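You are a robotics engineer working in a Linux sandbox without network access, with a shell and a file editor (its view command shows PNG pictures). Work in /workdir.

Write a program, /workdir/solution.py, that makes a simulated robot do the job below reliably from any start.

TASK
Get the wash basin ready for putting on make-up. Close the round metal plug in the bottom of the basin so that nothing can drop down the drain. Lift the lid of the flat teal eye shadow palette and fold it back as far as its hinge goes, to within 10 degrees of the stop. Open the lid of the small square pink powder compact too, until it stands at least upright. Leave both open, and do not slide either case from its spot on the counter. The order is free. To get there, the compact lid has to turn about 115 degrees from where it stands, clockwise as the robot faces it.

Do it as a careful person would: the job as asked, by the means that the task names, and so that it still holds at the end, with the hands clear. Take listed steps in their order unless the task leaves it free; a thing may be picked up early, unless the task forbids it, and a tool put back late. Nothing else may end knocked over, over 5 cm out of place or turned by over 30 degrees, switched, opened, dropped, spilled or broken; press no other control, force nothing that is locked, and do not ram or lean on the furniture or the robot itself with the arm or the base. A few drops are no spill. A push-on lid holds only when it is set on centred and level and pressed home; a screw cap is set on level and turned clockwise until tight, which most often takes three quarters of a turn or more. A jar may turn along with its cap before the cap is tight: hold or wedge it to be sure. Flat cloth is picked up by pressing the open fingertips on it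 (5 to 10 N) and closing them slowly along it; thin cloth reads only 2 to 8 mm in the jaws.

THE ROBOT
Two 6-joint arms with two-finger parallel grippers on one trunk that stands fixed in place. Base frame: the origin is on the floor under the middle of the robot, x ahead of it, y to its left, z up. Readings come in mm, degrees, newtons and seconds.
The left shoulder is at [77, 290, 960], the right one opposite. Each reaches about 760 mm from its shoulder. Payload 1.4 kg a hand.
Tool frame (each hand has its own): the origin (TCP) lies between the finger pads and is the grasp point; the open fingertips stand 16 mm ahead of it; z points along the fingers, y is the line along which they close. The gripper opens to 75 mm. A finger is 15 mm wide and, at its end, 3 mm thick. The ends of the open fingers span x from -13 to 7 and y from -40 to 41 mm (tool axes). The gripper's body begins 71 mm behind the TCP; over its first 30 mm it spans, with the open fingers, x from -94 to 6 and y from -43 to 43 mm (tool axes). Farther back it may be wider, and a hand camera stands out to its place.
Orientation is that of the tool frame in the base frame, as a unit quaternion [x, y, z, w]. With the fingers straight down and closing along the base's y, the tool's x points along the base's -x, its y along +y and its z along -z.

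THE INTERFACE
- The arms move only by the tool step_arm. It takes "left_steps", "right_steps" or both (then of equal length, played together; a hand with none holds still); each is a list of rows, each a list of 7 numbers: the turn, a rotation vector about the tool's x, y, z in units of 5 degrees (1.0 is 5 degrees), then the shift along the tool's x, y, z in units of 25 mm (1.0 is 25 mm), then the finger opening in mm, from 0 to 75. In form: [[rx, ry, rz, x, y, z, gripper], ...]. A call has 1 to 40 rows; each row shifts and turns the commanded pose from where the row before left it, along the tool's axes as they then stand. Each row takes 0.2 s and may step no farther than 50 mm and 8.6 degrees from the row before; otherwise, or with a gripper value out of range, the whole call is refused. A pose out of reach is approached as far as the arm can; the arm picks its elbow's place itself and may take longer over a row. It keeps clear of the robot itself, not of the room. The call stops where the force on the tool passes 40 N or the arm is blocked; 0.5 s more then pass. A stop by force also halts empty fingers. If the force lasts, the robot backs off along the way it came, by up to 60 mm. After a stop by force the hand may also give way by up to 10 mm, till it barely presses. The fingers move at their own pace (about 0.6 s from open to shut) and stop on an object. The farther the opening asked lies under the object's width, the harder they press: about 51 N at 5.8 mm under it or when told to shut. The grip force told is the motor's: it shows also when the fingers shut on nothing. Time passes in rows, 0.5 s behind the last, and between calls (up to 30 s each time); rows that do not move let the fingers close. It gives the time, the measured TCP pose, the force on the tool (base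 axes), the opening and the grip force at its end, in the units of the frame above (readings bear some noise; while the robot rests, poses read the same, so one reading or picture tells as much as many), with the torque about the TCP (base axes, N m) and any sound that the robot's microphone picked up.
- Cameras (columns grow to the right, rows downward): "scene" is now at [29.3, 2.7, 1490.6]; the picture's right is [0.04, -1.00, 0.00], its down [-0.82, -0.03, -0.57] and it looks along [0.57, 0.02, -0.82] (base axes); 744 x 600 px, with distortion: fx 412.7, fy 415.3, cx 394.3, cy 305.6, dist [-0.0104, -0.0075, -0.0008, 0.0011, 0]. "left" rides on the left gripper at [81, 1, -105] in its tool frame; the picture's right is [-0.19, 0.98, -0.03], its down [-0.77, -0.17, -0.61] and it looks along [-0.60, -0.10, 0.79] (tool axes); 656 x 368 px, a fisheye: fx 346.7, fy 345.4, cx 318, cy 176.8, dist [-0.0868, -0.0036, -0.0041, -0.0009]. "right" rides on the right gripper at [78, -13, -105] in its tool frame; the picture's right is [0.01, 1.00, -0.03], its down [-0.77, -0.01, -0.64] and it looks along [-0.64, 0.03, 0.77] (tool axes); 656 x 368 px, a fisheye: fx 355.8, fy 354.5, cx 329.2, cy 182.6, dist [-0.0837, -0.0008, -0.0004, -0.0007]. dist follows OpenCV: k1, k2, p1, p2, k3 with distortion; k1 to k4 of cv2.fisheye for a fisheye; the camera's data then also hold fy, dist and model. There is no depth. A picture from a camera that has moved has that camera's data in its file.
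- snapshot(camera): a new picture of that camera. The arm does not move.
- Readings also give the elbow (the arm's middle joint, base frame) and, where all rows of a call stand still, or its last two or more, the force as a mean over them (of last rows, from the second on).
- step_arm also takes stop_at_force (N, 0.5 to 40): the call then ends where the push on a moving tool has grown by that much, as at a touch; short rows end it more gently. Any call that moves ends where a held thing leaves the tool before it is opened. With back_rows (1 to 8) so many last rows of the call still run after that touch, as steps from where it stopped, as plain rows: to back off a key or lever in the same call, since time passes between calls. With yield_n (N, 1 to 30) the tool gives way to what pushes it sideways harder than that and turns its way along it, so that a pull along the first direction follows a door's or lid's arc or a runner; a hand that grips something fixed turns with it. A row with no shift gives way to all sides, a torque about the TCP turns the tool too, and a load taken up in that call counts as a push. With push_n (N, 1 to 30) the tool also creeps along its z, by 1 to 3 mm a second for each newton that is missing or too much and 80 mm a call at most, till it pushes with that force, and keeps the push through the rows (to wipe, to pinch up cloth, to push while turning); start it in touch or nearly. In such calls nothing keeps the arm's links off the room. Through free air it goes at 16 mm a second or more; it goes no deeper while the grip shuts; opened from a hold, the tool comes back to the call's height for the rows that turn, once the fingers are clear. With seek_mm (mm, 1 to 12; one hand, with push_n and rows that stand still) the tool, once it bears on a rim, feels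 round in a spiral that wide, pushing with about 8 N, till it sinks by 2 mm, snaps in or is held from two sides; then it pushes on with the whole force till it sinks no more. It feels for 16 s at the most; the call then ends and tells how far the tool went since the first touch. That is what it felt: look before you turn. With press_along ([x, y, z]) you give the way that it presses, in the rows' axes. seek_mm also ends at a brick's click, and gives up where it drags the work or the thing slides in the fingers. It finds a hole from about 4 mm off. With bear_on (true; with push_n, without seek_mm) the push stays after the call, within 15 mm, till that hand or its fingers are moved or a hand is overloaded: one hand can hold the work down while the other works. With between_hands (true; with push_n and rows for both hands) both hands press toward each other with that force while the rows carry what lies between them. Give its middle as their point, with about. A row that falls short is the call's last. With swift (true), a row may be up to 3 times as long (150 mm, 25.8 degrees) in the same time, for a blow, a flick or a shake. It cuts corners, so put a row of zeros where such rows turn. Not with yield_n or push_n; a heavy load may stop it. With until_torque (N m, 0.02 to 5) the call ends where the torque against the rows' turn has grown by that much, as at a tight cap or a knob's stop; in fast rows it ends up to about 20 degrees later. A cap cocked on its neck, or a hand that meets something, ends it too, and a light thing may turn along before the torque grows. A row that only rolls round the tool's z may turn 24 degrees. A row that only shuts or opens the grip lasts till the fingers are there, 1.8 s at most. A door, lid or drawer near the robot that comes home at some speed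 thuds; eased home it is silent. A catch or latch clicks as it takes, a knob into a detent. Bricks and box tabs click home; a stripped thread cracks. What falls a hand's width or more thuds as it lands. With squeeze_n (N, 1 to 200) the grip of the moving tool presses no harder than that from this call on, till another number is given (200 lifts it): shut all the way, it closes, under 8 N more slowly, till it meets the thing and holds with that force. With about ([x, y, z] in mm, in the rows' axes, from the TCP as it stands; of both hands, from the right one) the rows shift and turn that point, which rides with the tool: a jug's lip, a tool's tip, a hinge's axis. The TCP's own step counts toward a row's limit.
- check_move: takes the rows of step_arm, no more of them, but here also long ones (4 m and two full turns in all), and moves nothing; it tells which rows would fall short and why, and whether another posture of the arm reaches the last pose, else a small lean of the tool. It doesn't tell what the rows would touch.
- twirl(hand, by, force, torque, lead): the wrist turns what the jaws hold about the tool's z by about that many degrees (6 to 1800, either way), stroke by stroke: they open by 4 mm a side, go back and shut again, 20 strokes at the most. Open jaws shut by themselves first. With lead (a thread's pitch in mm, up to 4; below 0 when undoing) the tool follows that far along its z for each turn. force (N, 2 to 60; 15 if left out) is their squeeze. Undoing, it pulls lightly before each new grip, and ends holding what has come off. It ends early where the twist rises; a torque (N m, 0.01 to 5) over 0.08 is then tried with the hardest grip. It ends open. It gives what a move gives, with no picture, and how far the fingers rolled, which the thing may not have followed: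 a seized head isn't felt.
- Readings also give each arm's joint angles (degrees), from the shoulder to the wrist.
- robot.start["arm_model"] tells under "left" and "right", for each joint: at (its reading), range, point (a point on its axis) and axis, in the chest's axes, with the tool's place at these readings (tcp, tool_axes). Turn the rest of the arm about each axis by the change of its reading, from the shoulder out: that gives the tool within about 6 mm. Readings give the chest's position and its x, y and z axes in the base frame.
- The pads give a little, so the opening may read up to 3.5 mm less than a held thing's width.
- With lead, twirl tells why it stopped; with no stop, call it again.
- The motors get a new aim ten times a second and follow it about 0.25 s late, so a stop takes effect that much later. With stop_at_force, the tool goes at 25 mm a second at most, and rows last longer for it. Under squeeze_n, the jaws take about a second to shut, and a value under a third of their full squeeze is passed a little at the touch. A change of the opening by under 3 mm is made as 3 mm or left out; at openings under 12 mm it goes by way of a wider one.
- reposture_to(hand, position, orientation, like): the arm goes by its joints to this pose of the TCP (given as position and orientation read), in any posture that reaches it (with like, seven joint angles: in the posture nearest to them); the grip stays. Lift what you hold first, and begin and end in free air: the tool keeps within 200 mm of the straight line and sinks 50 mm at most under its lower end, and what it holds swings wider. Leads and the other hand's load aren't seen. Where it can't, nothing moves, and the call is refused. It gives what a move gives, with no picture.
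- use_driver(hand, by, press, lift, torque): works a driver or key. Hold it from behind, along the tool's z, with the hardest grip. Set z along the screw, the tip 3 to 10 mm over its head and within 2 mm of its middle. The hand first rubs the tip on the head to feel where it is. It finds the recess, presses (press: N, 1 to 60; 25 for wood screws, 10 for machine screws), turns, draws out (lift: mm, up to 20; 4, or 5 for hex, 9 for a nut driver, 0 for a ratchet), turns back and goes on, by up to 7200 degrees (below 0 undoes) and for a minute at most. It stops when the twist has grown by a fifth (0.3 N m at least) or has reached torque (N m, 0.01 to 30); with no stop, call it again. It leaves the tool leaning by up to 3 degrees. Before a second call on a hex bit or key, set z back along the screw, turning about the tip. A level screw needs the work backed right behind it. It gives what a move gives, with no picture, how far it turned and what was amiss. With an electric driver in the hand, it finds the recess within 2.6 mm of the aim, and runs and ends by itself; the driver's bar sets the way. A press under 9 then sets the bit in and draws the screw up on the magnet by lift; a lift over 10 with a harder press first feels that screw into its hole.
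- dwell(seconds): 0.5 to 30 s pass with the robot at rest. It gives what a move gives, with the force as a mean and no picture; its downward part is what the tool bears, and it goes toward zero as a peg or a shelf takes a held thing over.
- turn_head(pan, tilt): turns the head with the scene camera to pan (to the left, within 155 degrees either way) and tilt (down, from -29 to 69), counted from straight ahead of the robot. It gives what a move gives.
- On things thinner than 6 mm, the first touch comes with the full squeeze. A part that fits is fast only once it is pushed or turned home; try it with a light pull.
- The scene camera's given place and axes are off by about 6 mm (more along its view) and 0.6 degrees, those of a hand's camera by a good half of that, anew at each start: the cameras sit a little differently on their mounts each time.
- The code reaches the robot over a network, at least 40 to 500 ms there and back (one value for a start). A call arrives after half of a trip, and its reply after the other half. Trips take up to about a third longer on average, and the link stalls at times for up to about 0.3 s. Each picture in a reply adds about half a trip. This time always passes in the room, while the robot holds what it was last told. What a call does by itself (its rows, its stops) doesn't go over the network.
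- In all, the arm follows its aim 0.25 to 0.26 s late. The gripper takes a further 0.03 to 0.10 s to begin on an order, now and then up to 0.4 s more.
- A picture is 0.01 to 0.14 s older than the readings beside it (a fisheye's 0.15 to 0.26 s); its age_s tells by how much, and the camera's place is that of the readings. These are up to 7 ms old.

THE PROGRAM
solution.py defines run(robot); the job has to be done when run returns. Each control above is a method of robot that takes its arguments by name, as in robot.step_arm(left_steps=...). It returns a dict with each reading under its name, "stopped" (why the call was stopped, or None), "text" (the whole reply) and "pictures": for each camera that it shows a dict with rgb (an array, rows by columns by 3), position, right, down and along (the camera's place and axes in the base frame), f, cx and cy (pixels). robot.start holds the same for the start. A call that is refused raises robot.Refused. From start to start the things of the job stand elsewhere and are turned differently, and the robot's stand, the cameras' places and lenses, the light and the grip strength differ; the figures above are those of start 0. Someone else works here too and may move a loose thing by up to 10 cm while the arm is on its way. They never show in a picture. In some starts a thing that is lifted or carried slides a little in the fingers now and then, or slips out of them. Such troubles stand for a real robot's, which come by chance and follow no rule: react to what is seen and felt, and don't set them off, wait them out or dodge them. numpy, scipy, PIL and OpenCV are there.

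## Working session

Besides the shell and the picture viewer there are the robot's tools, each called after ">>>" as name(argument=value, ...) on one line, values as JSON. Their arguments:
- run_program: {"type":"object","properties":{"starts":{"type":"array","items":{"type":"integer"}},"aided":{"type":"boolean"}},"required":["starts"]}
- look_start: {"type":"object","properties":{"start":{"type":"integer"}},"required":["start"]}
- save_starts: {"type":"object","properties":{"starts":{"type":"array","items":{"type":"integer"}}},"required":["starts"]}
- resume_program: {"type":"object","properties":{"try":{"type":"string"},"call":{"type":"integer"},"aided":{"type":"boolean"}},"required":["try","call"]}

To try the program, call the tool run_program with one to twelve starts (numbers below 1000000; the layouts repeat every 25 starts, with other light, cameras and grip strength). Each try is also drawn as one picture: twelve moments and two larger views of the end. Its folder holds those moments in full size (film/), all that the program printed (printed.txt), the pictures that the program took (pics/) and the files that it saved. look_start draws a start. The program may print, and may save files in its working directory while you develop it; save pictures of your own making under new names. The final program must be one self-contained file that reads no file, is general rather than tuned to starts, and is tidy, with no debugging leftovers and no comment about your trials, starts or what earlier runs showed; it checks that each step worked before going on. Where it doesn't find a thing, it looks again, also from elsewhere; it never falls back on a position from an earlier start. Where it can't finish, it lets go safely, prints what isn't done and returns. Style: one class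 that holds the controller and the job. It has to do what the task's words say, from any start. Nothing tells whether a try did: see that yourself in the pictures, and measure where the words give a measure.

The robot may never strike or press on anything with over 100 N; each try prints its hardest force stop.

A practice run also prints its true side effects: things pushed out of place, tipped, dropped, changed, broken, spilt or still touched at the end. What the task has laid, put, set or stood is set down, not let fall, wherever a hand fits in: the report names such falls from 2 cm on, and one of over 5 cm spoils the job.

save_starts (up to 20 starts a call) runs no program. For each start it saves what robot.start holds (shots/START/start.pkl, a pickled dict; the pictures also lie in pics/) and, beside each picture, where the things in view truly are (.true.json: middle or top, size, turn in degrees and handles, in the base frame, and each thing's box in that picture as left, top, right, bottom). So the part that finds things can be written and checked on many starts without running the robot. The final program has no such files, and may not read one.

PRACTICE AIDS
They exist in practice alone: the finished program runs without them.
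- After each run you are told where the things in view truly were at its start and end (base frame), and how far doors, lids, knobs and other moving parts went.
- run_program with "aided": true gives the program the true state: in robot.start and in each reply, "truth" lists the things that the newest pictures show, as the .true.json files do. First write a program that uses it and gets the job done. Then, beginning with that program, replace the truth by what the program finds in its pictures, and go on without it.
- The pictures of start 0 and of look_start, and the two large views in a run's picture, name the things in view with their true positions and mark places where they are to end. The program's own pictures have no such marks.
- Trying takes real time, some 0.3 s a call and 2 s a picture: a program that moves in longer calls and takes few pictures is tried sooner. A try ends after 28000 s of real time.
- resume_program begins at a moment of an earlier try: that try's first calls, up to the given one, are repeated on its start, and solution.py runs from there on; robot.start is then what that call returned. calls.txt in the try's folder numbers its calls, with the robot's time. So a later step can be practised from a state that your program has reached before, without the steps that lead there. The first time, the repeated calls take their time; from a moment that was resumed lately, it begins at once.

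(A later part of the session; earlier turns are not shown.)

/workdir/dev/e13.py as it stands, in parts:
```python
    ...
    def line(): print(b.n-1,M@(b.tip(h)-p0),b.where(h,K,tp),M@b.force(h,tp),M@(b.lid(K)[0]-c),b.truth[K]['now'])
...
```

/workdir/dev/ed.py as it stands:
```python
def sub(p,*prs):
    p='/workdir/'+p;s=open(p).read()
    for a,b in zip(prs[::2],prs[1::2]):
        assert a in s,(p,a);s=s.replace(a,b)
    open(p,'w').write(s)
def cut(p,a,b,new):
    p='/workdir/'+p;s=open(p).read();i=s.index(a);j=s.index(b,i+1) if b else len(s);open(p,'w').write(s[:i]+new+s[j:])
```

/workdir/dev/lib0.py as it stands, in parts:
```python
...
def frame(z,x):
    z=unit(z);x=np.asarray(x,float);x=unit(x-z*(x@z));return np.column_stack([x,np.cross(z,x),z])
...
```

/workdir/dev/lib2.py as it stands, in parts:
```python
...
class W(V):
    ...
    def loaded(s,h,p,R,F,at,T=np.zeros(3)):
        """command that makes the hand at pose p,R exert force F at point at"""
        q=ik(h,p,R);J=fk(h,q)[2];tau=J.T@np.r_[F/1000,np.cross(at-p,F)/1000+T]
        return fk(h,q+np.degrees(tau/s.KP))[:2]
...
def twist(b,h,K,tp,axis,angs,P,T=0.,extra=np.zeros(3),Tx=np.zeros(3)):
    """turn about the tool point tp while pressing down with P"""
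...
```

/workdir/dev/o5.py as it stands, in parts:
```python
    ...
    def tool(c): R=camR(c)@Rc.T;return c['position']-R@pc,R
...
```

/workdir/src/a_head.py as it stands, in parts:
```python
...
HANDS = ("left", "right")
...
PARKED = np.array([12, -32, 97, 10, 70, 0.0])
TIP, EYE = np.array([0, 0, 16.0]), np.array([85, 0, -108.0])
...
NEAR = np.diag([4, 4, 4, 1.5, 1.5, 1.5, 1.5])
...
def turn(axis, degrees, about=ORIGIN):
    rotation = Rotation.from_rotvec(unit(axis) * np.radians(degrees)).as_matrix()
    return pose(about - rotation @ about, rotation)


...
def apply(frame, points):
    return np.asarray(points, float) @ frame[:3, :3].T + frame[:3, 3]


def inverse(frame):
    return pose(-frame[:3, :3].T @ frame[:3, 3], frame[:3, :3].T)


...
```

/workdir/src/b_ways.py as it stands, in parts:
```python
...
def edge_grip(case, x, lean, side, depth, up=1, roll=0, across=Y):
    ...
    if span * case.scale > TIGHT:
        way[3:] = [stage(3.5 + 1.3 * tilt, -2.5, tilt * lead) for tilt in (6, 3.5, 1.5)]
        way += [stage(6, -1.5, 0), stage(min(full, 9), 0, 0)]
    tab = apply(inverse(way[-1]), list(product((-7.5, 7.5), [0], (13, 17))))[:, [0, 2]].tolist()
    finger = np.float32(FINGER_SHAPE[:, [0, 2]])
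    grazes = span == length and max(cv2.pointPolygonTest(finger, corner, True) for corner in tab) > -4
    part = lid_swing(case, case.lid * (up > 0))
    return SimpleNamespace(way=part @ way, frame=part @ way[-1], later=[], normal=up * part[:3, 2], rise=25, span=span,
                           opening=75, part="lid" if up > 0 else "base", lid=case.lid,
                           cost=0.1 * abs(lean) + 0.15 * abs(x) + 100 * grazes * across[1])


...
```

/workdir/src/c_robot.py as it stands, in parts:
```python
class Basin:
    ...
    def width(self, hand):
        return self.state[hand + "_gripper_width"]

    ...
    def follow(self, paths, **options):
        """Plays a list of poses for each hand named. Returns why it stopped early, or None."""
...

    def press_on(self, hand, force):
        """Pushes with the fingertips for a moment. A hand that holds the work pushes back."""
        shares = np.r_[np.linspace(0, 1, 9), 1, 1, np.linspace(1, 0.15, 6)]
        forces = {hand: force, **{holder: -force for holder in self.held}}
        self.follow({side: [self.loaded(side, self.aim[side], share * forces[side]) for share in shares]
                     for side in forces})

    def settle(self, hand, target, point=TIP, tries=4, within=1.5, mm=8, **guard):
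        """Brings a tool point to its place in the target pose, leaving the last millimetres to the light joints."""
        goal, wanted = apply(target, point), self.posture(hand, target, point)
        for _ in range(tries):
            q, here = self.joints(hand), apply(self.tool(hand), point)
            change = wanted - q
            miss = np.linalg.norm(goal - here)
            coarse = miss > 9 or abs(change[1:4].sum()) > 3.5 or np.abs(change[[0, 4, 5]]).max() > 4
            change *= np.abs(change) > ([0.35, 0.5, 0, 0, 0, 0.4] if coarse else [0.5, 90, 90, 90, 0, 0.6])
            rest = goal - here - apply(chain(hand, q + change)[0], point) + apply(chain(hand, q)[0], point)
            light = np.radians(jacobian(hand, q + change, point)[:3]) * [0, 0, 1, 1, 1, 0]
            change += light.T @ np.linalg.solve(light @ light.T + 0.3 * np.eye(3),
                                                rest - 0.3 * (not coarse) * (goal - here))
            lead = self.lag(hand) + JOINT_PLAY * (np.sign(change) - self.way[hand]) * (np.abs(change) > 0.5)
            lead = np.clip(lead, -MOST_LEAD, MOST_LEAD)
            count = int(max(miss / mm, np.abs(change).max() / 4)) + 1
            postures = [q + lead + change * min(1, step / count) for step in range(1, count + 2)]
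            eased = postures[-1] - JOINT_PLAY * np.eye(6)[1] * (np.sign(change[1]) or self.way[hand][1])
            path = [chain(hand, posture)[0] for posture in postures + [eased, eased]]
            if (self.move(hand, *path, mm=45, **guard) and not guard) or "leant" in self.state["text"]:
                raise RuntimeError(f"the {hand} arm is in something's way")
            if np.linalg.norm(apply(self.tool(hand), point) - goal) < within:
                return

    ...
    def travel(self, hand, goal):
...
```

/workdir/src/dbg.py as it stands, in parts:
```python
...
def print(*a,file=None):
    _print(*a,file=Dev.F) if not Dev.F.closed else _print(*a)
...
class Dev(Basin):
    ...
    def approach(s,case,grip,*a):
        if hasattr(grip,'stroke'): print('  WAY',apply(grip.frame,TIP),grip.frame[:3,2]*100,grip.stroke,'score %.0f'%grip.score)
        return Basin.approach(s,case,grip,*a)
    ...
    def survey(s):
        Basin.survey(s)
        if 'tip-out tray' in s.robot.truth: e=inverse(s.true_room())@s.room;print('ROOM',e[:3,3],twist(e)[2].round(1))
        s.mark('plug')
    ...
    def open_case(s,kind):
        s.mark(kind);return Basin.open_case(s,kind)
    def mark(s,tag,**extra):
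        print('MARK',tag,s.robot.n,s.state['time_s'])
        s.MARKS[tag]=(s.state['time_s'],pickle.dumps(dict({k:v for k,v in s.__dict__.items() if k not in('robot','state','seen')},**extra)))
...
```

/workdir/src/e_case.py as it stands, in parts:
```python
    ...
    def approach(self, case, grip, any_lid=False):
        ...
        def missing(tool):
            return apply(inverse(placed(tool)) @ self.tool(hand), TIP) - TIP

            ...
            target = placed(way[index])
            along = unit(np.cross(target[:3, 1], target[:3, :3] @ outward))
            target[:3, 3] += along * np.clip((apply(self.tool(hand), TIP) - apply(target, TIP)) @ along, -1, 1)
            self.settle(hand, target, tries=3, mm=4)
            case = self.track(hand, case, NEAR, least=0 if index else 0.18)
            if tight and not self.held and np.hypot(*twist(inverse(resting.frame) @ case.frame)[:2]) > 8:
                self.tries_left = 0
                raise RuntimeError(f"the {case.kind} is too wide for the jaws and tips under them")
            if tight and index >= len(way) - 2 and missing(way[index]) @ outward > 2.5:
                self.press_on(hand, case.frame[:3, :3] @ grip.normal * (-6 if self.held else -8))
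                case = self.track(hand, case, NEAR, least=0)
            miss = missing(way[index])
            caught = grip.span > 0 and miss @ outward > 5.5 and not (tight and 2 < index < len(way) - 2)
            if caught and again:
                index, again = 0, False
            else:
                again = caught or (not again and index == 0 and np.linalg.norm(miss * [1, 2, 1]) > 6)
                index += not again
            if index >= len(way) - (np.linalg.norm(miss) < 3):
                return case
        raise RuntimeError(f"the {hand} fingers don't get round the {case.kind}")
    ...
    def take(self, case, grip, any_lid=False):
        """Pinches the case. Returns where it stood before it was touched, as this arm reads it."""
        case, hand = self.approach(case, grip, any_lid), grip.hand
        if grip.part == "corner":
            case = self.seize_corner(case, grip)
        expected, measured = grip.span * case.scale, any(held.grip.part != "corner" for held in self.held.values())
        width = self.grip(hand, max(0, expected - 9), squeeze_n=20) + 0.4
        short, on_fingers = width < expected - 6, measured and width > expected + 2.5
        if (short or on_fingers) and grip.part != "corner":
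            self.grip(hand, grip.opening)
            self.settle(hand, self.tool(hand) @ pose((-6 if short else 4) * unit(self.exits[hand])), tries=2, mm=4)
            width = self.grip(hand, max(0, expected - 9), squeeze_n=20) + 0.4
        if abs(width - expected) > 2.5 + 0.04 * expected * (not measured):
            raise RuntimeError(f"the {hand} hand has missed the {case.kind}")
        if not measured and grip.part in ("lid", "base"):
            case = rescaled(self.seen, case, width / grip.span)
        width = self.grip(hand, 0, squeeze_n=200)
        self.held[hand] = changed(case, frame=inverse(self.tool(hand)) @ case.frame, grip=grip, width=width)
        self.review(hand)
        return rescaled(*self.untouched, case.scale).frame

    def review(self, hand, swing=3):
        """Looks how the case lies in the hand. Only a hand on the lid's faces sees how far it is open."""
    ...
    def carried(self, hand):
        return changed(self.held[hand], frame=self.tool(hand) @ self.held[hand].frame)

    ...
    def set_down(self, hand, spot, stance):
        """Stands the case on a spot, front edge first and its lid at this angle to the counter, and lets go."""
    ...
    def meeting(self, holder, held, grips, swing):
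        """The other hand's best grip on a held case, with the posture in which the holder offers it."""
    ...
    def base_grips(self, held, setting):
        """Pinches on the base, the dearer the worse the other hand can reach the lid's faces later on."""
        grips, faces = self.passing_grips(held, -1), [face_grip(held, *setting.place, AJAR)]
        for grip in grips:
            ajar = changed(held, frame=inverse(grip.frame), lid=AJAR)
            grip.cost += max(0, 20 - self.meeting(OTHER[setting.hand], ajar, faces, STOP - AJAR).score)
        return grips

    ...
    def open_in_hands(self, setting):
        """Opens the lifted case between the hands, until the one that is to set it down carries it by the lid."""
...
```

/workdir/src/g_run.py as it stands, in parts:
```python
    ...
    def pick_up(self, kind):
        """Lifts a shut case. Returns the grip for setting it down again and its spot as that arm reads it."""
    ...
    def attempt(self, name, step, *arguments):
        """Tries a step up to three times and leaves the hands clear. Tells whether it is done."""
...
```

View /workdir/runs/106_start223/film.png

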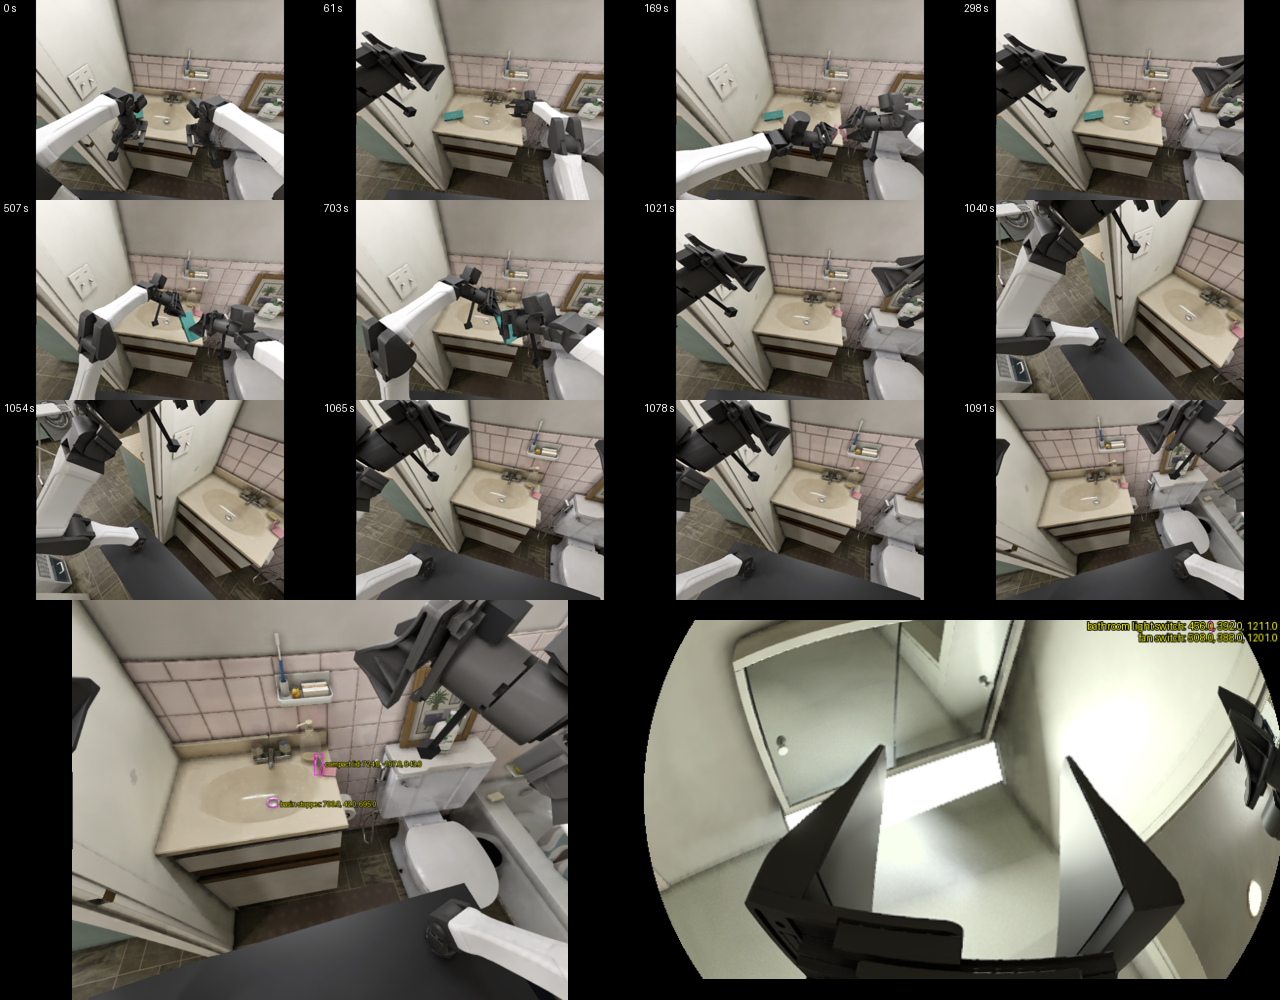

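```bash
cd /workdir && cp -r src /tmp/src_c16a && grep -h " sup " runs/10[356]_*/track.txt | awk '{w=$(NF-1); if (w+0<12 && w+0>0) print w}' | sort -n | uniq -c | tr '\n' ';'; cat dev/j8.py dev/j10.py; cat src/d_job.py src/f_plug.py
```

```text
      3 1;      1 2;      5 4.8;      4 4.9;      7 5.0;      6 5.1;      7 5.2;      7 5.3;      8 5.4;     19 5.5;      2 5.6;      2 5.8;      1 7.5;def job(b):
    b.survey()
    b.attempt("palette", b.open_case, "palette")
def job(b):
    k=b.args[0].kind
    b.attempt(k,b.open_case,k)

    # ---- finding things

    def spot(self, kind):
        """Finds a shut case with the head's camera, turning the head and the arms aside if need be."""
        for attempt, pan in enumerate((None, 15, 45, -15)):
            if pan is not None:
                self.state.update(self.robot.turn_head(pan=pan, tilt=52))
            if attempt > 1:
                self.follow({hand: self.sweep(hand, PARKED - [0, 0, 8 * attempt, 0, 0, 0]) for hand in HANDS})
            view = self.look("scene")
            case = spot_case(view, kind, USUAL_COUNTER_HEIGHT)
            if case is not None:
                return changed(case, tab=tab_evidence(view, case))
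        raise RuntimeError(f"the {kind} is nowhere to be seen")

    def spot_again(self, case):
        """Finds the shut palette after it has turned by less than a right angle."""
        found = self.spot(case.kind)
        return changed(found, frame=found.frame @ turn(Z, 180 * (found.frame[:3, 1] @ case.frame[:3, 1] < 0)))

    def survey(self):
        """Sets the room's frame: over the plug on the counter's level, x toward the taps."""
        self.calibrate()
        palette, compact = (self.spot(kind).frame[:3, 3] for kind in CASE_SIZE)
        view = self.first_view = self.seen
        plug, clearness = spot_plug(view, (palette + compact) / 2 - PLUG_DEPTH * Z, 230)
        if clearness < 0.025:
            raise RuntimeError("the plug is nowhere to be seen")
        heading = edge_heading(view, plug + PLUG_DEPTH * Z)
        turns = [spin(2, heading + quarter * np.pi / 2) for quarter in range(4)]
        self.room = pose(plug + PLUG_DEPTH * Z, max(turns, key=lambda r: r[:, 1] @ (palette - compact)))
        self.bottle_front = max(20, apply(inverse(self.room), compact)[0] + 55)

    def calibrate(self):
        """Raises the hands and finds how their cameras sit, from the fingertips against changing backgrounds."""
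        views = {hand: [] for hand in HANDS}
        for swing in (60, 45, 30, 15, 0):
            self.follow({hand: self.sweep(hand, PARKED + [0, 0, 0, swing, 0, 0]) for hand in HANDS})
            for hand in HANDS:
                views[hand].append(self.look(hand))
        for hand, (*others, view) in views.items():
            light = np.percentile([each.rgb.max(-1) for each in (*others, view)], 75, axis=0)
            self.mount[hand] = fit_mount(view, light, inverse(self.tool(hand)) @ view.camera)

    def track(self, name, case, spread, least=0.18, any_lid=False):
        """The case as a new picture shows it; the columns of spread are the changes that are to be expected."""
        view = self.look(name)
        rough = match_case(view, case, spread, any_lid) if case.lid or any_lid or spread.max() > 5 else case
        fit = fit_case(view, rough, np.clip(spread, -5, 5), (5, 3, 3) if rough.lid else (12, 6, 4, 3))
        if fit.support < 0.7 and rough is case:
            other = fit_case(view, match_case(view, case, 2 * spread), spread, (8, 4, 3))
            fit = other if other.miss < fit.miss - 0.15 else fit
        if fit.support < least:
            raise RuntimeError(f"the {name} camera has lost the {case.kind}")
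        return fit

    @staticmethod
    def nearer_hand(case):
        return min(HANDS, key=lambda hand: np.linalg.norm(case.frame[:3, 3] - shoulder(hand)))

    def inspect(self, kind):
        """Finds a case and, from close by, the side that bears its tab."""
        case = self.spot(kind)
        centre = apply(case.frame, LID_TOP * Z)
        hand = self.nearer_hand(case)
        postures, tab = self.viewpoints(hand, centre), case.tab
        for _ in range(4):
            if not postures:
                break
            self.travel(hand, postures[0])
            close = self.track(hand, case, FAR, least=0.5)
            tab = tab + tab_evidence(self.seen, close)
            if np.diff(np.sort(tab))[-1] > 0.12:
                break
            eyes = [apply(chain(hand, q)[0], EYE) for q in postures]
            postures = [q for q, eye in zip(postures, eyes) if np.linalg.norm(eye - eyes[0]) > 50]
        self.travel(hand, PARKED)
        if np.linalg.norm(self.spot(kind).frame[:3, 3] - case.frame[:3, 3]) > 5:
            raise RuntimeError(f"the {kind} has been moved")
        return changed(case, frame=case.frame @ turn(Z, 90 * np.argmax(tab)))

    def off_wall(self, case):
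        """The case shifted by as little as its lid needs to fold back beside the wall."""
        lid = apply(lid_swing(case, STOP), rounded_box(*CASE_SIZE[case.kind], HINGE_HEIGHT, LID_TOP) * case.scale)
        excess = max(0, apply(inverse(self.room) @ case.frame, lid)[:, 1].max() - SIDE_WALL)
        return changed(case, frame=pose(-excess * self.room[:3, 1]) @ case.frame)

    def from_above(self, case):
        """The case where the head's camera sees it on the counter, with the arms out of the way."""
        for hand in HANDS:
            self.travel(hand, PARKED)
        return self.track("scene", case, ON_COUNTER, least=0.15, any_lid=True)


    # ---- the plug

    def pointing(self, point):
        """The hand and the turn of its tool that suit pressing down on a point best."""
        best = (-np.inf, None, None)
        for lean, hand, azimuth, roll in product(range(15, 61, 5), HANDS, range(-90, 91, 15), range(-180, 180, 10)):
            rotation = spin(2, np.radians(azimuth)) @ spin(1, np.radians(180 - lean)) @ spin(2, np.radians(roll))
            score = -0.4 * lean - 0.6 * np.degrees(np.arccos(rotation[2] @ unit(EYE - TIP)))
            if score + 95 > best[0]:
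                shifts = (ORIGIN, 40 * Z, 20 * Z - 70 * rotation[:, 2])
                postures = [joints_for(hand, pose(point - rotation @ TIP + shift, rotation)) for shift in shifts]
                slack = min(self.slack(q) for q in postures)
                if slack > 3:
                    gap = min(self.clearance(hand, q) for q in postures)
                    score += 1.5 * min(slack, 35) + min(gap, 40) + 2 * min(0, gap - 30)
                    best = max(best, (score, hand, rotation), key=lambda item: item[0])
        if best[1] is None:
            raise RuntimeError("the plug is out of reach")
        return best[1:]

    def press_down(self, hand, target, force):
        """Lowers the fingertips over a pose until they touch, presses and lifts them. Returns the level they got to."""
        self.settle(hand, pose(40 * Z) @ target, tries=3)
        for height in range(24, -41, -8):
            self.settle(hand, pose(height * Z) @ target, tries=1, mm=4)
            if apply(self.tool(hand), TIP)[2] > apply(target, TIP)[2] + height + 11:
                break
        self.move(hand, *[self.loaded(hand, self.tool(hand), -force * Z)] * 2, mm=5)
        level = apply(self.tool(hand), TIP)[2]
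        self.move(hand, self.tool(hand), pose(45 * Z) @ self.tool(hand), mm=12)
        return level

    def close_plug(self):
        """Presses on the plug with shut fingertips until the head's camera sees that it has gone all the way down."""
        centre = self.room[:3, 3] - PLUG_DEPTH * Z
        (hand, rotation), cap, drops = self.pointing(centre), centre + PLUG_TRAVEL * Z, [0]
        self.opening[hand] = 0.0
        for force in (7, 12, 18, 26):
            for height, back in ((50, 90), (20, 70)):
                self.travel(hand, self.posture(hand, pose(centre + height * Z, rotation) @ pose(-back * Z - TIP)))
                plug = fit_plug(self.look(hand), centre)
                if plug.clearness < 0.7:
                    raise RuntimeError(f"the {hand} camera doesn't make out the plug")
                # Until the bowl has been touched, the flange's size helps to tell how far off it is.
                eye = self.seen.camera[:3, 3]
                centre = eye + (plug.centre - eye) / plug.scale ** (0.4 * (len(drops) == 1))
            centre[2] = self.press_down(hand, pose(centre, rotation) @ pose(-TIP), force)
            self.move(hand, self.aside(hand, self.aim[hand] @ pose(-80 * Z)))
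            self.travel(hand, PARKED)
            drops.append(cap_drop(self.first_view, self.look("scene"), cap))
            if drops[-1] > PLUG_TRAVEL - 1.2 or PLUG_TRAVEL / 2 < drops[-1] < drops[-2] + 0.7:
                return
        raise RuntimeError("the plug doesn't stay down")
```

```bash
cd /workdir && python - <<'P'
exec(open('dev/ed.py').read())
sub('src/e_case.py','''        width = self.grip(hand, 0, squeeze_n=200)
''','''        width = self.grip(hand, 0, squeeze_n=200)
        if width < expected / 2:
            raise RuntimeError(f"the {hand} fingers have slipped off the {case.kind}")
''')
P
cat > dev/j11.py <<'P'
def job(b):
    b.survey(); b.tries_left=2
    setting,spot=b.pick_up("palette")
    b.mark('up',args=(setting,spot))
    upper=setting.hand
    held=b.review(upper)
    grip=b.meeting(upper,held,b.base_grips(held,setting),0)
    b.travel(grip.hand,PARKED); b.travel(upper,grip.offer)
    b.mark('offer',args=(setting,spot,grip))
    def press_on(hand,force):
        b.mark('press',args=(setting,spot,grip,force,b.VIEWS[-1]['fit']))
        raise RuntimeError('stop')
    Dev.press_on=staticmethod(press_on)
    b.take(b.carried(upper),grip)
P
src/mk j11
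```

```text
undefined: set() unused: {'time'}
```

>>> run_program(starts=[223], aided=true)

```text
start 223: the program ran to its end; ended at 134 s after 90 calls; force stops 0; side effects: palette tipped; palette was pushed out of place; palette is still touched; palette/lid is still touched; picture: runs/107_start223/film.png
truly, at the start (base frame, mm): basin stopper middle [700.0, 42.0, 709.0], slid to 14.0 (shut 0.0, open 14.0); compact lid middle [638.0, 289.0, 824.0], turned to -0.0 degrees (shut 0.0, open 115.0); compact lid middle [705.0, -204.0, 821.0], turned to -0.0 degrees (shut 0.0, open 115.0); bathroom light switch middle [456.0, 392.0, 1211.0], turned to 50.0 degrees (shut 0.0, open 50.0); fan switch middle [508.0, 388.0, 1201.0], turned to -0.0 degrees (shut 0.0, open 50.0); tip-out tray middle [501.0, 97.0, 673.0], turned to -0.0 degrees (shut 0.0, open 40.0); eye shadow palette middle [638.0, 289.0, 814.0], turned -72.0 degrees; powder compact middle [705.0, -204.0, 812.0], turned -18.0 degrees
truly, at the end (base frame, mm): basin stopper middle [700.0, 42.0, 709.0], slid to 14.0 (shut 0.0, open 14.0); compact lid middle [430.0, 14.0, 1150.0], turned to -0.0 degrees (shut 0.0, open 115.0); eye shadow palette middle [427.0, 8.0, 1157.0], turned 51.0 degrees; bathroom light switch middle [456.0, 392.0, 1211.0], turned to 50.0 degrees (shut 0.0, open 50.0); soap pump middle [793.0, -144.0, 980.0], slid to -0.0 (shut 0.0, open 12.0)
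truly, parts that move: basin stopper slides from 0 (shut) to 14 (open) mm: 14 at the start, 14 to 14 on the way, 14 at the end; compact lid turns from 0 (shut) to 115 (open) degrees: -0 at the start, -0 to -0 on the way, -0 at the end; compact lid turns from 0 (shut) to 115 (open) degrees: -0 at the start, -0 to -0 on the way, -0 at the end; bathroom light switch turns from 0 (shut) to 50 (open) degrees: 50 at the start, 50 to 50 on the way, 50 at the end; fan switch turns from 0 (shut) to 50 (open) degrees: -0 at the start, -0 to -0 on the way, -0 at the end; tip-out tray turns from 0 (shut) to 40 (open) degrees: -0 at the start, -0 to -0 on the way, -0 at the end; compact lid turns from 0 (shut) to 115 (open) degrees: -0 at the start, -0 to -0 on the way, -0 at the end; hot basin tap turns from 0 (shut) to 120 (open) degrees: 0 at the start, 0 to 0 on the way, 0 at the end
```

```bash
cd /workdir && dev/tr 107 all | cut -c1-150 | tail -32
```

```text
TAKE palette left [-47.8  11.4  12.2] [ 56.1 -80.1 -20.8] score -0.0
24 l sup 0.98 k1.080 L0 [ -1.5 121.9  51.4] y [ 8 -7 56] 75.0 -0.0
26 l sup 0.86 k1.080 L0 [-31.1 125.6  54.7] y [  6 -10  56] 42.0 -0.0
28 l sup 0.89 k1.080 L0 [-61.2  90.5  49.1] y [  6 -10  56] 42.0 -0.0
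32 l sup 1.00 k1.080 L0 [-82.5  61.   41.6] y [  6 -10  56] 42.0 -0.0
36 l sup 1.00 k1.080 L0 [-82.8  61.2  44.9] y [  7 -10  56] 42.0 -0.0
39 l sup 0.85 k1.080 L0 [-74.   54.3   8.3] y [  6 -10  56] 42.0 -0.0
43 l sup 0.90 k1.080 L0 [-46.9  10.   14.9] y [  7 -10  56] 42.0 -0.0
47 l sup 0.91 k1.080 L0 [-46.7   9.1  12.5] y [  5 -12  56] 42.0 -0.0
MARK up 54 78.4
MARK offer 55 89.9
TAKE palette right [18.  -0.3  5.9] [-55.9   0.   82.9] score 4.0
57 r sup 0.62 k1.080 L0 [ 94.4 -18.5 -66. ] y [ 2 57 -8] 75.0 -0.0
59 r sup 0.66 k1.080 L0 [ 72.6  -6.5 -38.7] y [  0  56 -11] 75.0 -0.0
61 r sup 0.72 k1.080 L0 [ 39.3  -9.9 -29.9] y [  1  56 -12] 75.0 -0.0
63 r sup 0.65 k1.080 L0 [ 17.9  -6.8 -21.2] y [  0  56 -10] 75.0 -0.0
66 r sup 0.64 k1.080 L0 [18.2 -6.3 -1.6] y [  0  56 -12] 75.0 -0.0
70 r sup 0.68 k1.080 L0 [18.4 -1.6 -1.3] y [  0  56 -11] 75.0 -0.0
74 r sup 0.61 k1.080 L0 [15.2 -0.6 -1.9] y [ 0 57 -5] 75.0 -0.0
78 r sup 0.68 k1.080 L0 [15.3 -0.3 -3.9] y [ 0 57 -2] 75.0 -0.0
82 r sup 0.64 k1.080 L0 [16.3  3.1 -5.2] y [ 0 57  0] 75.0 -0.0
86 r sup 0.67 k1.080 L0 [16.9  3.2 -4.3] y [ 0 57  2] 75.0 -0.0
90 r sup 0.69 k1.080 L0 [16.8  3.3 -4.1] y [ 0 57  2] 75.0 -0.0
MARK press 90 134.0
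  File "solution.py", line 1756, in approach
    return Basin.approach(s,case,grip,*a)
  File "solution.py", line 1201, in approach
    self.press_on(hand, case.frame[:3, :3] @ grip.normal * (-6 if self.held else -8))
  File "solution.py", line 1797, in press_on
    raise RuntimeError('stop')
RuntimeError: stop
```

```bash
cd /workdir && cat > dev/j12.py <<'P'
def job(b):
    setting,spot,grip=b.args
    upper,hand=setting.hand,grip.hand
    full=grip.way
    Dev.press_on=lambda *a:None
    real=Dev.settle;count=[0]
    class Stop(Exception):pass
    def track(s,h,case,*a,_t=Dev.track,**k):
        f=_t(s,h,case,*a,**k);T=inverse(f.frame)@s.tool(h)
        if count[0]==0 and abs(np.degrees(T[2,1]))<4.2 and apply(T,TIP)[2]>-6: count[0]=1;raise Stop(f)
        return f
    Dev.track=track
    try: b.approach(b.carried(upper),grip)
    except Stop as e: case=e.args[0]
    aims=dict(b.aim);R=case.frame[:3,:3]
    for lat,nor in ((3,0),(6,1),(9,2),(12,3),(12,6),(15,6),(15,9),(8,5),(0,1)):
        F=R@np.array([0,lat,nor])
        b.follow({h:b.line(h,b.loaded(h,aims[h],F*(1 if h==hand else -1)),mm=4)+[b.loaded(h,aims[h],F*(1 if h==hand else -1))]*2 for h in HANDS})
        print('F',lat,nor,'w',b.width(hand),b.width(upper),R.T@b.state[hand+'_contact_force'],R.T@b.state[upper+'_contact_force'])
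        case=b.track(hand,case,2*NEAR,least=0)
        print('    in holder',twist(inverse(b.carried(upper).frame)@case.frame))
P
src/mk j12 107_start223 offer
```

```text
/workdir/runs/107_start223 call ['55']
undefined: set() unused: {'FROM', 'time'}
```

>>> resume_program(try="107_start223", call=55, aided=true)

```text
start 223: the program ran to its end; ended at 142 s after 40 calls; force stops 0; side effects: palette tipped; palette was pushed out of place; palette is still touched; palette/lid is still touched; picture: runs/108_start223/film.png
truly, at the start (base frame, mm): basin stopper middle [700.0, 42.0, 709.0], slid to 14.0 (shut 0.0, open 14.0); compact lid middle [638.0, 289.0, 824.0], turned to -0.0 degrees (shut 0.0, open 115.0); compact lid middle [705.0, -204.0, 821.0], turned to -0.0 degrees (shut 0.0, open 115.0); bathroom light switch middle [456.0, 392.0, 1211.0], turned to 50.0 degrees (shut 0.0, open 50.0); fan switch middle [508.0, 388.0, 1201.0], turned to -0.0 degrees (shut 0.0, open 50.0); tip-out tray middle [501.0, 97.0, 673.0], turned to -0.0 degrees (shut 0.0, open 40.0); eye shadow palette middle [638.0, 289.0, 814.0], turned -72.0 degrees; powder compact middle [705.0, -204.0, 812.0], turned -18.0 degrees
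truly, at the end (base frame, mm): basin stopper middle [700.0, 42.0, 709.0], slid to 14.0 (shut 0.0, open 14.0); compact lid middle [436.0, 15.0, 1185.0], turned to -0.0 degrees (shut 0.0, open 115.0); eye shadow palette middle [431.0, 9.0, 1192.0], turned 29.0 degrees; bathroom light switch middle [456.0, 392.0, 1211.0], turned to 50.0 degrees (shut 0.0, open 50.0); fan switch middle [508.0, 388.0, 1201.0], turned to -0.0 degrees (shut 0.0, open 50.0)
truly, parts that move: basin stopper slides from 0 (shut) to 14 (open) mm: 14 at the start, 14 to 14 on the way, 14 at the end; compact lid turns from 0 (shut) to 115 (open) degrees: -0 at the start, -0 to -0 on the way, -0 at the end; compact lid turns from 0 (shut) to 115 (open) degrees: -0 at the start, -0 to -0 on the way, -0 at the end; bathroom light switch turns from 0 (shut) to 50 (open) degrees: 50 at the start, 50 to 50 on the way, 50 at the end; fan switch turns from 0 (shut) to 50 (open) degrees: -0 at the start, -0 to -0 on the way, -0 at the end; tip-out tray turns from 0 (shut) to 40 (open) degrees: -0 at the start, -0 to -0 on the way, -0 at the end; hot basin tap turns from 0 (shut) to 120 (open) degrees: 0 at the start, 0 to 0 on the way, 0 at the end; drain lift rod slides from 0 (shut) to 20 (open) mm: -0 at the start, -0 to -0 on the way, -0 at the end
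```

```bash
cd /workdir && dev/tr 108 all | cut -c1-150 | tail -40
```

```text
== runs/108_start223 95 142.2 s snapshot
2 r sup 0.64 k1.080 L0 [ 92.1 -21.4 -66.8] y [ 2 57 -9] 75.0 -0.0
4 r sup 0.66 k1.080 L0 [ 70.   -4.9 -39.5] y [  0  56 -11] 75.0 -0.0
6 r sup 0.72 k1.080 L0 [ 43.3 -10.  -30. ] y [  0  56 -11] 75.0 -0.0
8 r sup 0.65 k1.080 L0 [ 16.7  -6.4 -20.9] y [  0  56 -10] 75.0 -0.0
10 r sup 0.65 k1.080 L0 [18.1 -7.  -2.4] y [  0  56 -12] 75.0 -0.0
14 r sup 0.67 k1.080 L0 [18.5 -1.5 -0.7] y [  0  56 -11] 75.0 -0.0
18 r sup 0.66 k1.080 L0 [15.9 -0.6 -1.8] y [ 0 57 -6] 75.0 -0.0
22 r sup 0.68 k1.080 L0 [16.1 -0.5 -4.5] y [-1 57 -2] 75.0 -0.0
F 3 0 w 75.0 18.9 [-1.1 -6.  -0.7] [1.  2.8 2.8]
24 r sup 0.68 k1.080 L0 [16.5 -0.4 -5.7] y [-2 57  0] 75.0 -0.0
    in holder [-4.3  2.7  0.2]
F 6 1 w 75.0 18.9 [-1.7 -7.5 -1.3] [-0.6  4.4  1.9]
26 r sup 0.67 k1.080 L0 [16.7 -0.3 -5.7] y [-1 57  0] 75.0 -0.0
    in holder [-4.8  2.9  0. ]
F 9 2 w 75.0 18.7 [ 0.9 -8.7 -3.4] [-2.6  5.5  1.8]
28 r sup 0.67 k1.080 L0 [18.5 -0.3 -5.9] y [ 1 57  0] 75.0 -0.0
    in holder [-5.8  2.7  2.4]
F 12 3 w 75.0 19.1 [ 3.7 -6.  -4. ] [-1.   5.8  2.8]
30 r sup 0.59 k1.080 L0 [ 41.6  -3.  -11.9] y [10 56  4] 75.0 -0.0
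    in holder [-13.3   6.1  14.7]
F 12 6 w 75.0 18.9 [ 0.8 -0.9 -4.8] [0.5 1.6 5.8]
32 r sup 0.58 k1.080 L0 [73.3 52.3 -8.6] y [16 55 -3] 75.0 -0.0
    in holder [-17.7  15.3  18.4]
F 15 6 w 75.0 18.9 [-2.  -1.  -2.5] [4.7 4.6 3.6]
34 r sup 0.46 k1.080 L0 [92.6 99.4 12.4] y [ 15  54 -10] 75.0 -0.0
    in holder [-19.   26.7  11.6]
F 15 9 w 75.0 18.9 [ 0.1 -0.4 -3.2] [1.6 1.1 3.6]
36 r sup 0.00 k1.080 L0 [122.6  89.5  48.8] y [ 16  53 -14] 75.0 -0.0
    in holder [-20.4  26.6  14.4]
F 8 5 w 74.8 18.9 [ 0.9  2.8 -0.4] [-3.6 -6.   0.3]
38 r sup 0.21 k1.080 L0 [119.7  59.8  42. ] y [ 12  54 -13] 74.8 -0.0
    in holder [-14.9  24.9  15.1]
F 0 1 w 74.8 18.7 [2.9 3.7 1.2] [-6.4 -7.4 -0.9]
40 r sup 0.49 k1.080 L0 [118.8  16.8  32. ] y [ 6 57 -5] 74.8 -0.0
    in holder [-11.2  24.7  14.1]
```

```bash
cd /workdir && grep -h " sup " runs/*/track.txt | awk '{w=$(NF-1); if (w+0>74 && w+0<80) print w}' | sort -n | uniq -c | tr -s ' ' | tr '\n' ';'; echo; for n in 204 104 205 230 118 224 124 219; do for d in runs/10[2-6]_start$n; do [ -f $d/track.txt ] && echo $d $(sed -n '/MARK palette/,$p' $d/track.txt | grep -o " k[01]\.[0-9]*" | uniq | tr -d '\n'); done; done; grep -l " 75\.[1-9] " runs/*/track.txt; sed -n '/MARK palette/,$p' runs/106_start204/track.txt | cut -c1-90 | sed -n 5,42p
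```

```text
 20 74.1; 95 74.2; 10 74.3; 42 74.4; 1358 74.5; 400 74.6; 221 74.7; 537 74.8; 2014 74.9; 2846 75.0; 466 75.1; 7 75.2;
runs/106_start204 k1.069 k1.074 k1.069
runs/106_start205 k1.030 k1.024 k1.030
runs/105_start230 k1.019 k1.024 k1.019
runs/102_start118 k1.056
runs/103_start118 k1.056 k1.053 k1.056
runs/105_start118 k1.056
runs/106_start224 k0.985 k0.974 k0.985
runs/102_start124 k0.994
runs/106_start219 k1.030 k1.046 k1.030
runs/069_start7/track.txt
runs/070_start12/track.txt
runs/076_start12/track.txt
runs/077_start11/track.txt
runs/078_start11/track.txt
runs/079_start5/track.txt
runs/082_start5/track.txt
runs/083_start30/track.txt
runs/090_start56/track.txt
runs/092_start101/track.txt
runs/093_start114/track.txt
runs/093_start123/track.txt
runs/094_start114/track.txt
runs/094_start148/track.txt
runs/101_start130/track.txt
runs/103_start123/track.txt
runs/106_start203/track.txt
runs/106_start223/track.txt
runs/106_start224/track.txt
157 l sup 0.96 k1.069 L0 [-92.3  -9.9  67.3] y [ 0 56 11] 75.0 -0.0
159 l sup 0.95 k1.069 L0 [-56.5  -9.5  52. ] y [ 0 56 11] 75.0 -0.0
161 l sup 0.82 k1.069 L0 [-30.2  -6.2  42.9] y [ 0 56 11] 75.0 -0.0
165 l sup 0.49 k1.069 L0 [-33.1  -8.3  23.2] y [-1 56 11] 75.0 -0.0
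169 l sup 0.53 k1.069 L0 [-30.6  -2.4  24.8] y [-2 56 14] 75.0 -0.0
173 l sup 0.55 k1.069 L0 [-28.9  -0.3  22.3] y [ 0 57  6] 75.0 -0.0
177 l sup 0.82 k1.069 L0 [-36.3  -2.2  24.1] y [ 2 57  3] 75.0 -0.0
181 l sup 0.81 k1.069 L0 [-35.9  -2.9  23.9] y [ 1 57  2] 75.0 -0.0
185 l sup 0.81 k1.069 L0 [-40.2   4.7  22.9] y [ 1 57  1] 75.0 0.0
189 l sup 0.71 k1.069 L0 [-37.8   5.6  17. ] y [-2 57  2] 75.0 -0.0
193 l sup 0.58 k1.069 L0 [-33.9  -2.2   8.9] y [ 1 57  0] 75.0 -0.0
196 l sup 0.55 k1.074 L0 [-36.5  -3.    8.6] y [ 3 57  0] 74.3 0.0
MARK up198 198 338.8
SETTING (0, 10, -1) 119 24
200 l sup 0.81 k1.074 L0 [-33.3  -1.9   8.5] y [ 1 57  0] 74.3 0.0
202 l sup 0.81 k1.074 L0 [-32.3  -1.    8.2] y [ 0 57 -1] 74.3 0.0
TAKE palette right [21.  -0.1  5.9] [55.9  0.  82.9] score 26.0
204 r sup 0.89 k1.074 L0 [ -2.8 -35.7 -64.4] y [  6  55 -14] 74.8 0.0
210 r sup 0.95 k1.074 L0 [  4.2  -7.  -50.9] y [ 1 57 -8] 75.0 0.0
212 r sup 0.93 k1.074 L0 [ 15.8  -8.1 -34.7] y [  0  56 -10] 75.0 0.0
216 r sup 0.85 k1.074 L0 [ 20.   -8.8 -20.2] y [  0  56 -10] 75.0 0.0
220 r sup 0.74 k1.074 L0 [19.1 -7.4 -2. ] y [  0  56 -11] 75.0 0.0
223 r sup 0.80 k1.074 L0 [20.6 -1.5 -1.9] y [ -1  56 -11] 75.0 0.0
227 r sup 0.75 k1.074 L0 [22.8 -0.4 -2.3] y [ 1 57 -6] 75.0 -0.0
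231 r sup 0.79 k1.074 L0 [21.1  0.2 -1.2] y [-1 57 -3] 75.0 -0.0
235 r sup 0.75 k1.074 L0 [21.   0.4 -0.8] y [ 0 57 -1] 75.0 -0.0
239 r sup 0.74 k1.074 L0 [21.1  0.5  0.3] y [ 0 57  0] 75.0 -0.0
243 r sup 0.72 k1.074 L0 [18.2  0.3  6.8] y [ 1 57  1] 75.0 -0.0
246 r sup 0.75 k1.074 L0 [18.2  0.2  6.8] y [ 1 57  1] 74.3 0.0
249 r sup 0.71 k1.074 L0 [18.1  0.3  6.8] y [ 1 57  2] 74.3 -0.0
252 r sup 0.70 k1.074 L0 [18.   0.2  6. ] y [ 1 57  1] 74.3 -0.0
TAKE palette left [-22.   -0.1  14.5] [ 55.9   0.  -82.9] score 26.0
254 l sup 0.97 k1.074 L0 [-86.4 -15.4  77. ] y [-4 56 11] 75.0 -0.0
256 l sup 0.99 k1.074 L0 [-79.4 -11.5  71.8] y [-1 56 10] 75.0 -0.0
258 l sup 0.95 k1.074 L0 [-51.4 -10.2  51.8] y [ 0 56 11] 75.0 -0.0
260 l sup 0.88 k1.074 L0 [-22.2  -8.   40.5] y [ 0 56 11] 75.0 -0.0
263 l sup 0.71 k1.074 L0 [-22.7  -6.8  22.6] y [ 0 56 11] 75.0 -0.0
266 l sup 0.66 k1.074 L0 [-22.3  -1.   22.3] y [-1 56 11] 75.0 -0.0
```

```bash
cd /workdir && python - <<'P'
s=open('dev/j12.py').read()
s=s[:s.index("    for lat,nor in")]+'''    tip=apply(b.aim[hand],TIP)
    for lat,nor,ax,amp in ((2,3,1,0),(3,6,1,0),(4,9,1,0),(4,9,1,8),(4,9,0,4),(4,12,1,8),(2,12,0,5),(0,12,2,5),(0,1,1,0)):
        F=R@np.array([0,lat,nor])
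        P={h:[b.loaded(h,turn(R[:,ax],amp*w*(h==hand),tip)@aims[h],F*(1 if h==hand else -1)) for w in (0,0,.5,1,1,0,-1,-1,0,1,1,0,-1,-1,0,0)] for h in HANDS}
        b.follow({h:b.line(h,P[h][0],mm=4) for h in HANDS})
        if amp: b.follow({h:b.line(h,*P[h],degrees=8.4) for h in HANDS})
        print('F',lat,nor,ax,amp,'w',b.width(hand),b.width(upper),R.T@b.state[hand+'_contact_force'],R.T@b.state[upper+'_contact_force'])
        case=b.track(hand,case,2*NEAR,least=0)
        print('    in holder',twist(inverse(b.carried(upper).frame)@case.frame))
'''
open('dev/j12.py','w').write(s)
P
src/mk j12 107_start223 offer
```

```text
/workdir/runs/107_start223 call ['55']
undefined: set() unused: {'FROM', 'time'}
```

>>> resume_program(try="107_start223", call=55, aided=true)

```text
start 223: the program ran to its end; ended at 158 s after 46 calls; force stops 0; side effects: palette tipped; palette was pushed out of place; palette is still touched; palette/lid is still touched; picture: runs/109_start223/film.png
truly, at the start (base frame, mm): basin stopper middle [700.0, 42.0, 709.0], slid to 14.0 (shut 0.0, open 14.0); compact lid middle [638.0, 289.0, 824.0], turned to -0.0 degrees (shut 0.0, open 115.0); compact lid middle [705.0, -204.0, 821.0], turned to -0.0 degrees (shut 0.0, open 115.0); bathroom light switch middle [456.0, 392.0, 1211.0], turned to 50.0 degrees (shut 0.0, open 50.0); fan switch middle [508.0, 388.0, 1201.0], turned to -0.0 degrees (shut 0.0, open 50.0); tip-out tray middle [501.0, 97.0, 673.0], turned to -0.0 degrees (shut 0.0, open 40.0); eye shadow palette middle [638.0, 289.0, 814.0], turned -72.0 degrees; powder compact middle [705.0, -204.0, 812.0], turned -18.0 degrees
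truly, at the end (base frame, mm): basin stopper middle [700.0, 42.0, 709.0], slid to 14.0 (shut 0.0, open 14.0); compact lid middle [415.0, -2.0, 1160.0], turned to -0.0 degrees (shut 0.0, open 115.0); eye shadow palette middle [411.0, -8.0, 1167.0], turned 49.0 degrees; soap pump middle [793.0, -144.0, 980.0], slid to -0.0 (shut 0.0, open 12.0)
truly, parts that move: basin stopper slides from 0 (shut) to 14 (open) mm: 14 at the start, 14 to 14 on the way, 14 at the end; compact lid turns from 0 (shut) to 115 (open) degrees: -0 at the start, -0 to -0 on the way, -0 at the end; compact lid turns from 0 (shut) to 115 (open) degrees: -0 at the start, -0 to -0 on the way, -0 at the end; bathroom light switch turns from 0 (shut) to 50 (open) degrees: 50 at the start, 50 to 50 on the way, 50 at the end; fan switch turns from 0 (shut) to 50 (open) degrees: -0 at the start, -0 to -0 on the way, -0 at the end; tip-out tray turns from 0 (shut) to 40 (open) degrees: -0 at the start, -0 to -0 on the way, -0 at the end; compact lid turns from 0 (shut) to 115 (open) degrees: -0 at the start, -0 to -0 on the way, -0 at the end; soap pump slides from 0 (shut) to 12 (open) mm: -0 at the start, -0 to -0 on the way, -0 at the end
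```

```bash
cd /workdir && dev/tr 109 all | cut -c1-150 | tail -31
```

```text
11 r sup 0.64 k1.080 L0 [18.2 -6.2 -3. ] y [  0  56 -11] 75.0 -0.0
15 r sup 0.66 k1.080 L0 [18.9 -1.5 -1. ] y [  0  56 -11] 75.0 -0.0
19 r sup 0.62 k1.080 L0 [14.8 -0.6 -2.3] y [ 1 57 -5] 75.0 -0.0
23 r sup 0.66 k1.080 L0 [15.1 -0.3 -4.3] y [ 0 57 -2] 75.0 -0.0
F 2 3 1 0 w 75.0 18.9 [-0.6 -2.7 -3.3] [1.  1.3 5. ]
25 r sup 0.66 k1.080 L0 [15.6 -0.5 -5.4] y [ 0 57 -1] 75.0 -0.0
    in holder [-4.1  2.7  0.2]
F 3 6 1 0 w 75.0 18.9 [-1.6 -3.1 -6.5] [2.5 3.1 6.5]
27 r sup 0.68 k1.080 L0 [15.8 -0.6 -5.4] y [ 0 57 -1] 75.0 -0.0
    in holder [-4.4  2.9  0.2]
F 4 9 1 0 w 75.0 18.7 [ 1.2 -3.1 -8.2] [-4.  -0.2  5.7]
29 r sup 0.68 k1.080 L0 [15.7 -0.7 -4.5] y [ 0 57 -2] 75.0 -0.0
    in holder [-5.   2.3  0.4]
F 4 9 1 8 w 75.0 18.9 [ 1.1 -3.6 -7.9] [-1.8  1.4  9.2]
32 r sup 0.66 k1.080 L0 [16.1 -0.6 -4.2] y [-1 57 -2] 75.0 -0.0
    in holder [-5.5  2.5  0.4]
F 4 9 0 4 w 75.2 18.9 [-3.2 -5.5 -6.6] [0.4 1.5 7.2]
35 r sup 0.58 k1.080 L0 [16.5 -1.1  2.4] y [-2 57  1] 75.2 -0.0
    in holder [-7.5  4.2 -1.3]
F 4 12 1 8 w 75.2 18.9 [ 3.4 -1.1 -8.2] [2.6 2.4 9.7]
38 r sup 0.58 k1.080 L0 [17.7 -1.6  4. ] y [-4 57  3] 75.2 -0.0
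    in holder [-8.7  5.6 -2.4]
F 2 12 0 5 w 75.2 18.9 [-2.1 -4.2 -8.6] [ 0.3 -0.5 10.1]
41 r sup 0.55 k1.080 L0 [18.1 -2.2  3.6] y [-5 57  3] 75.2 -0.0
    in holder [-10.    6.8  -3.6]
F 0 12 2 5 w 75.2 18.9 [-2.2 -1.7 -8.3] [ 1.3 -2.1  8.7]
44 r sup 0.56 k1.080 L0 [18.3 -2.4  3.5] y [-5 57  3] 75.2 -0.0
    in holder [-10.1   7.6  -4.7]
F 0 1 1 0 w 75.2 18.9 [-2.4 -1.1  0.1] [5.4 2.2 3.8]
46 r sup 0.59 k1.080 L0 [18.4 -2.6  2.8] y [-6 57  4] 75.2 -0.0
    in holder [-9.5  8.3 -5. ]
```

```bash
cd /workdir && python - <<'P'
exec(open('dev/ed.py').read())
cut('src/c_robot.py','    def press_on(','    def settle(','''    def press_on(self, hand, force):
        """Pushes with the fingertips for a moment. If a hand holds the work, it pushes back while the tips rock."""
        aim, shares = self.aim[hand], np.r_[np.linspace(0, 1, 9), [1] * 9, np.linspace(1, 0.15, 6)]
        axis = np.cross(aim[:3, 1], force) * np.copysign(1, aim[:3, 1] @ force)
        rocks = [turn(axis, angle * len(self.held), apply(aim, TIP)) for angle in np.pad([2, 4, 4, 0, -4, -4], (10, 8))]
        paths = {side: [self.loaded(side, self.aim[side], -share * force) for share in shares] for side in self.held}
        paths[hand] = [self.loaded(hand, rock @ aim, share * force) for rock, share in zip(rocks, shares)]
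        self.follow(paths)

''')
sub('src/e_case.py','''            if tight and index >= len(way) - 2 and missing(way[index]) @ outward > 2.5:
                self.press_on(hand, case.frame[:3, :3] @ grip.normal * (-6 if self.held else -8))
                case = self.track(hand, case, NEAR, least=0)
''','''            last = index >= len(way) - 2
            for force in (7, 9, 11) * (index > 3) if self.held else [8] * last:
                if tight and missing(way[index]) @ outward > (3 if last else 5):
                    self.press_on(hand, force * case.frame[:3, :3] @ (grip.shoehorn * len(self.held) - grip.normal))
                    case = self.track(hand, case, NEAR, least=0)
''','''not (tight and 2 < index < len(way) - 2)''','''(last or index < 3 or not tight)''')
sub('src/b_ways.py','''opening=75, part="lid" if up > 0 else "base", lid=case.lid,
''','''opening=75, part="lid" if up > 0 else "base", lid=case.lid,
                           shoehorn=0.45 * lead * part[:3, :3] @ across,
''')
P
grep -n "def settle" -B3 src/c_robot.py; cat > dev/j13.py <<'P'
def job(b):
    setting,spot=b.args[:2]
    def go():
        b.tries_left=0
        b.open_in_hands(setting); b.set_down(setting.hand,spot,setting.lid); b.open_case("palette")
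    b.attempt("palette",go)
P
src/mk j13 107_start223 up
```

```text
127-        paths[hand] = [self.loaded(hand, rock @ aim, share * force) for rock, share in zip(rocks, shares)]
128-        self.follow(paths)
129-
130:    def settle(self, hand, target, point=TIP, tries=4, within=1.5, mm=8, **guard):
/workdir/runs/107_start223 call ['54']
undefined: set() unused: {'FROM', 'time'}
```

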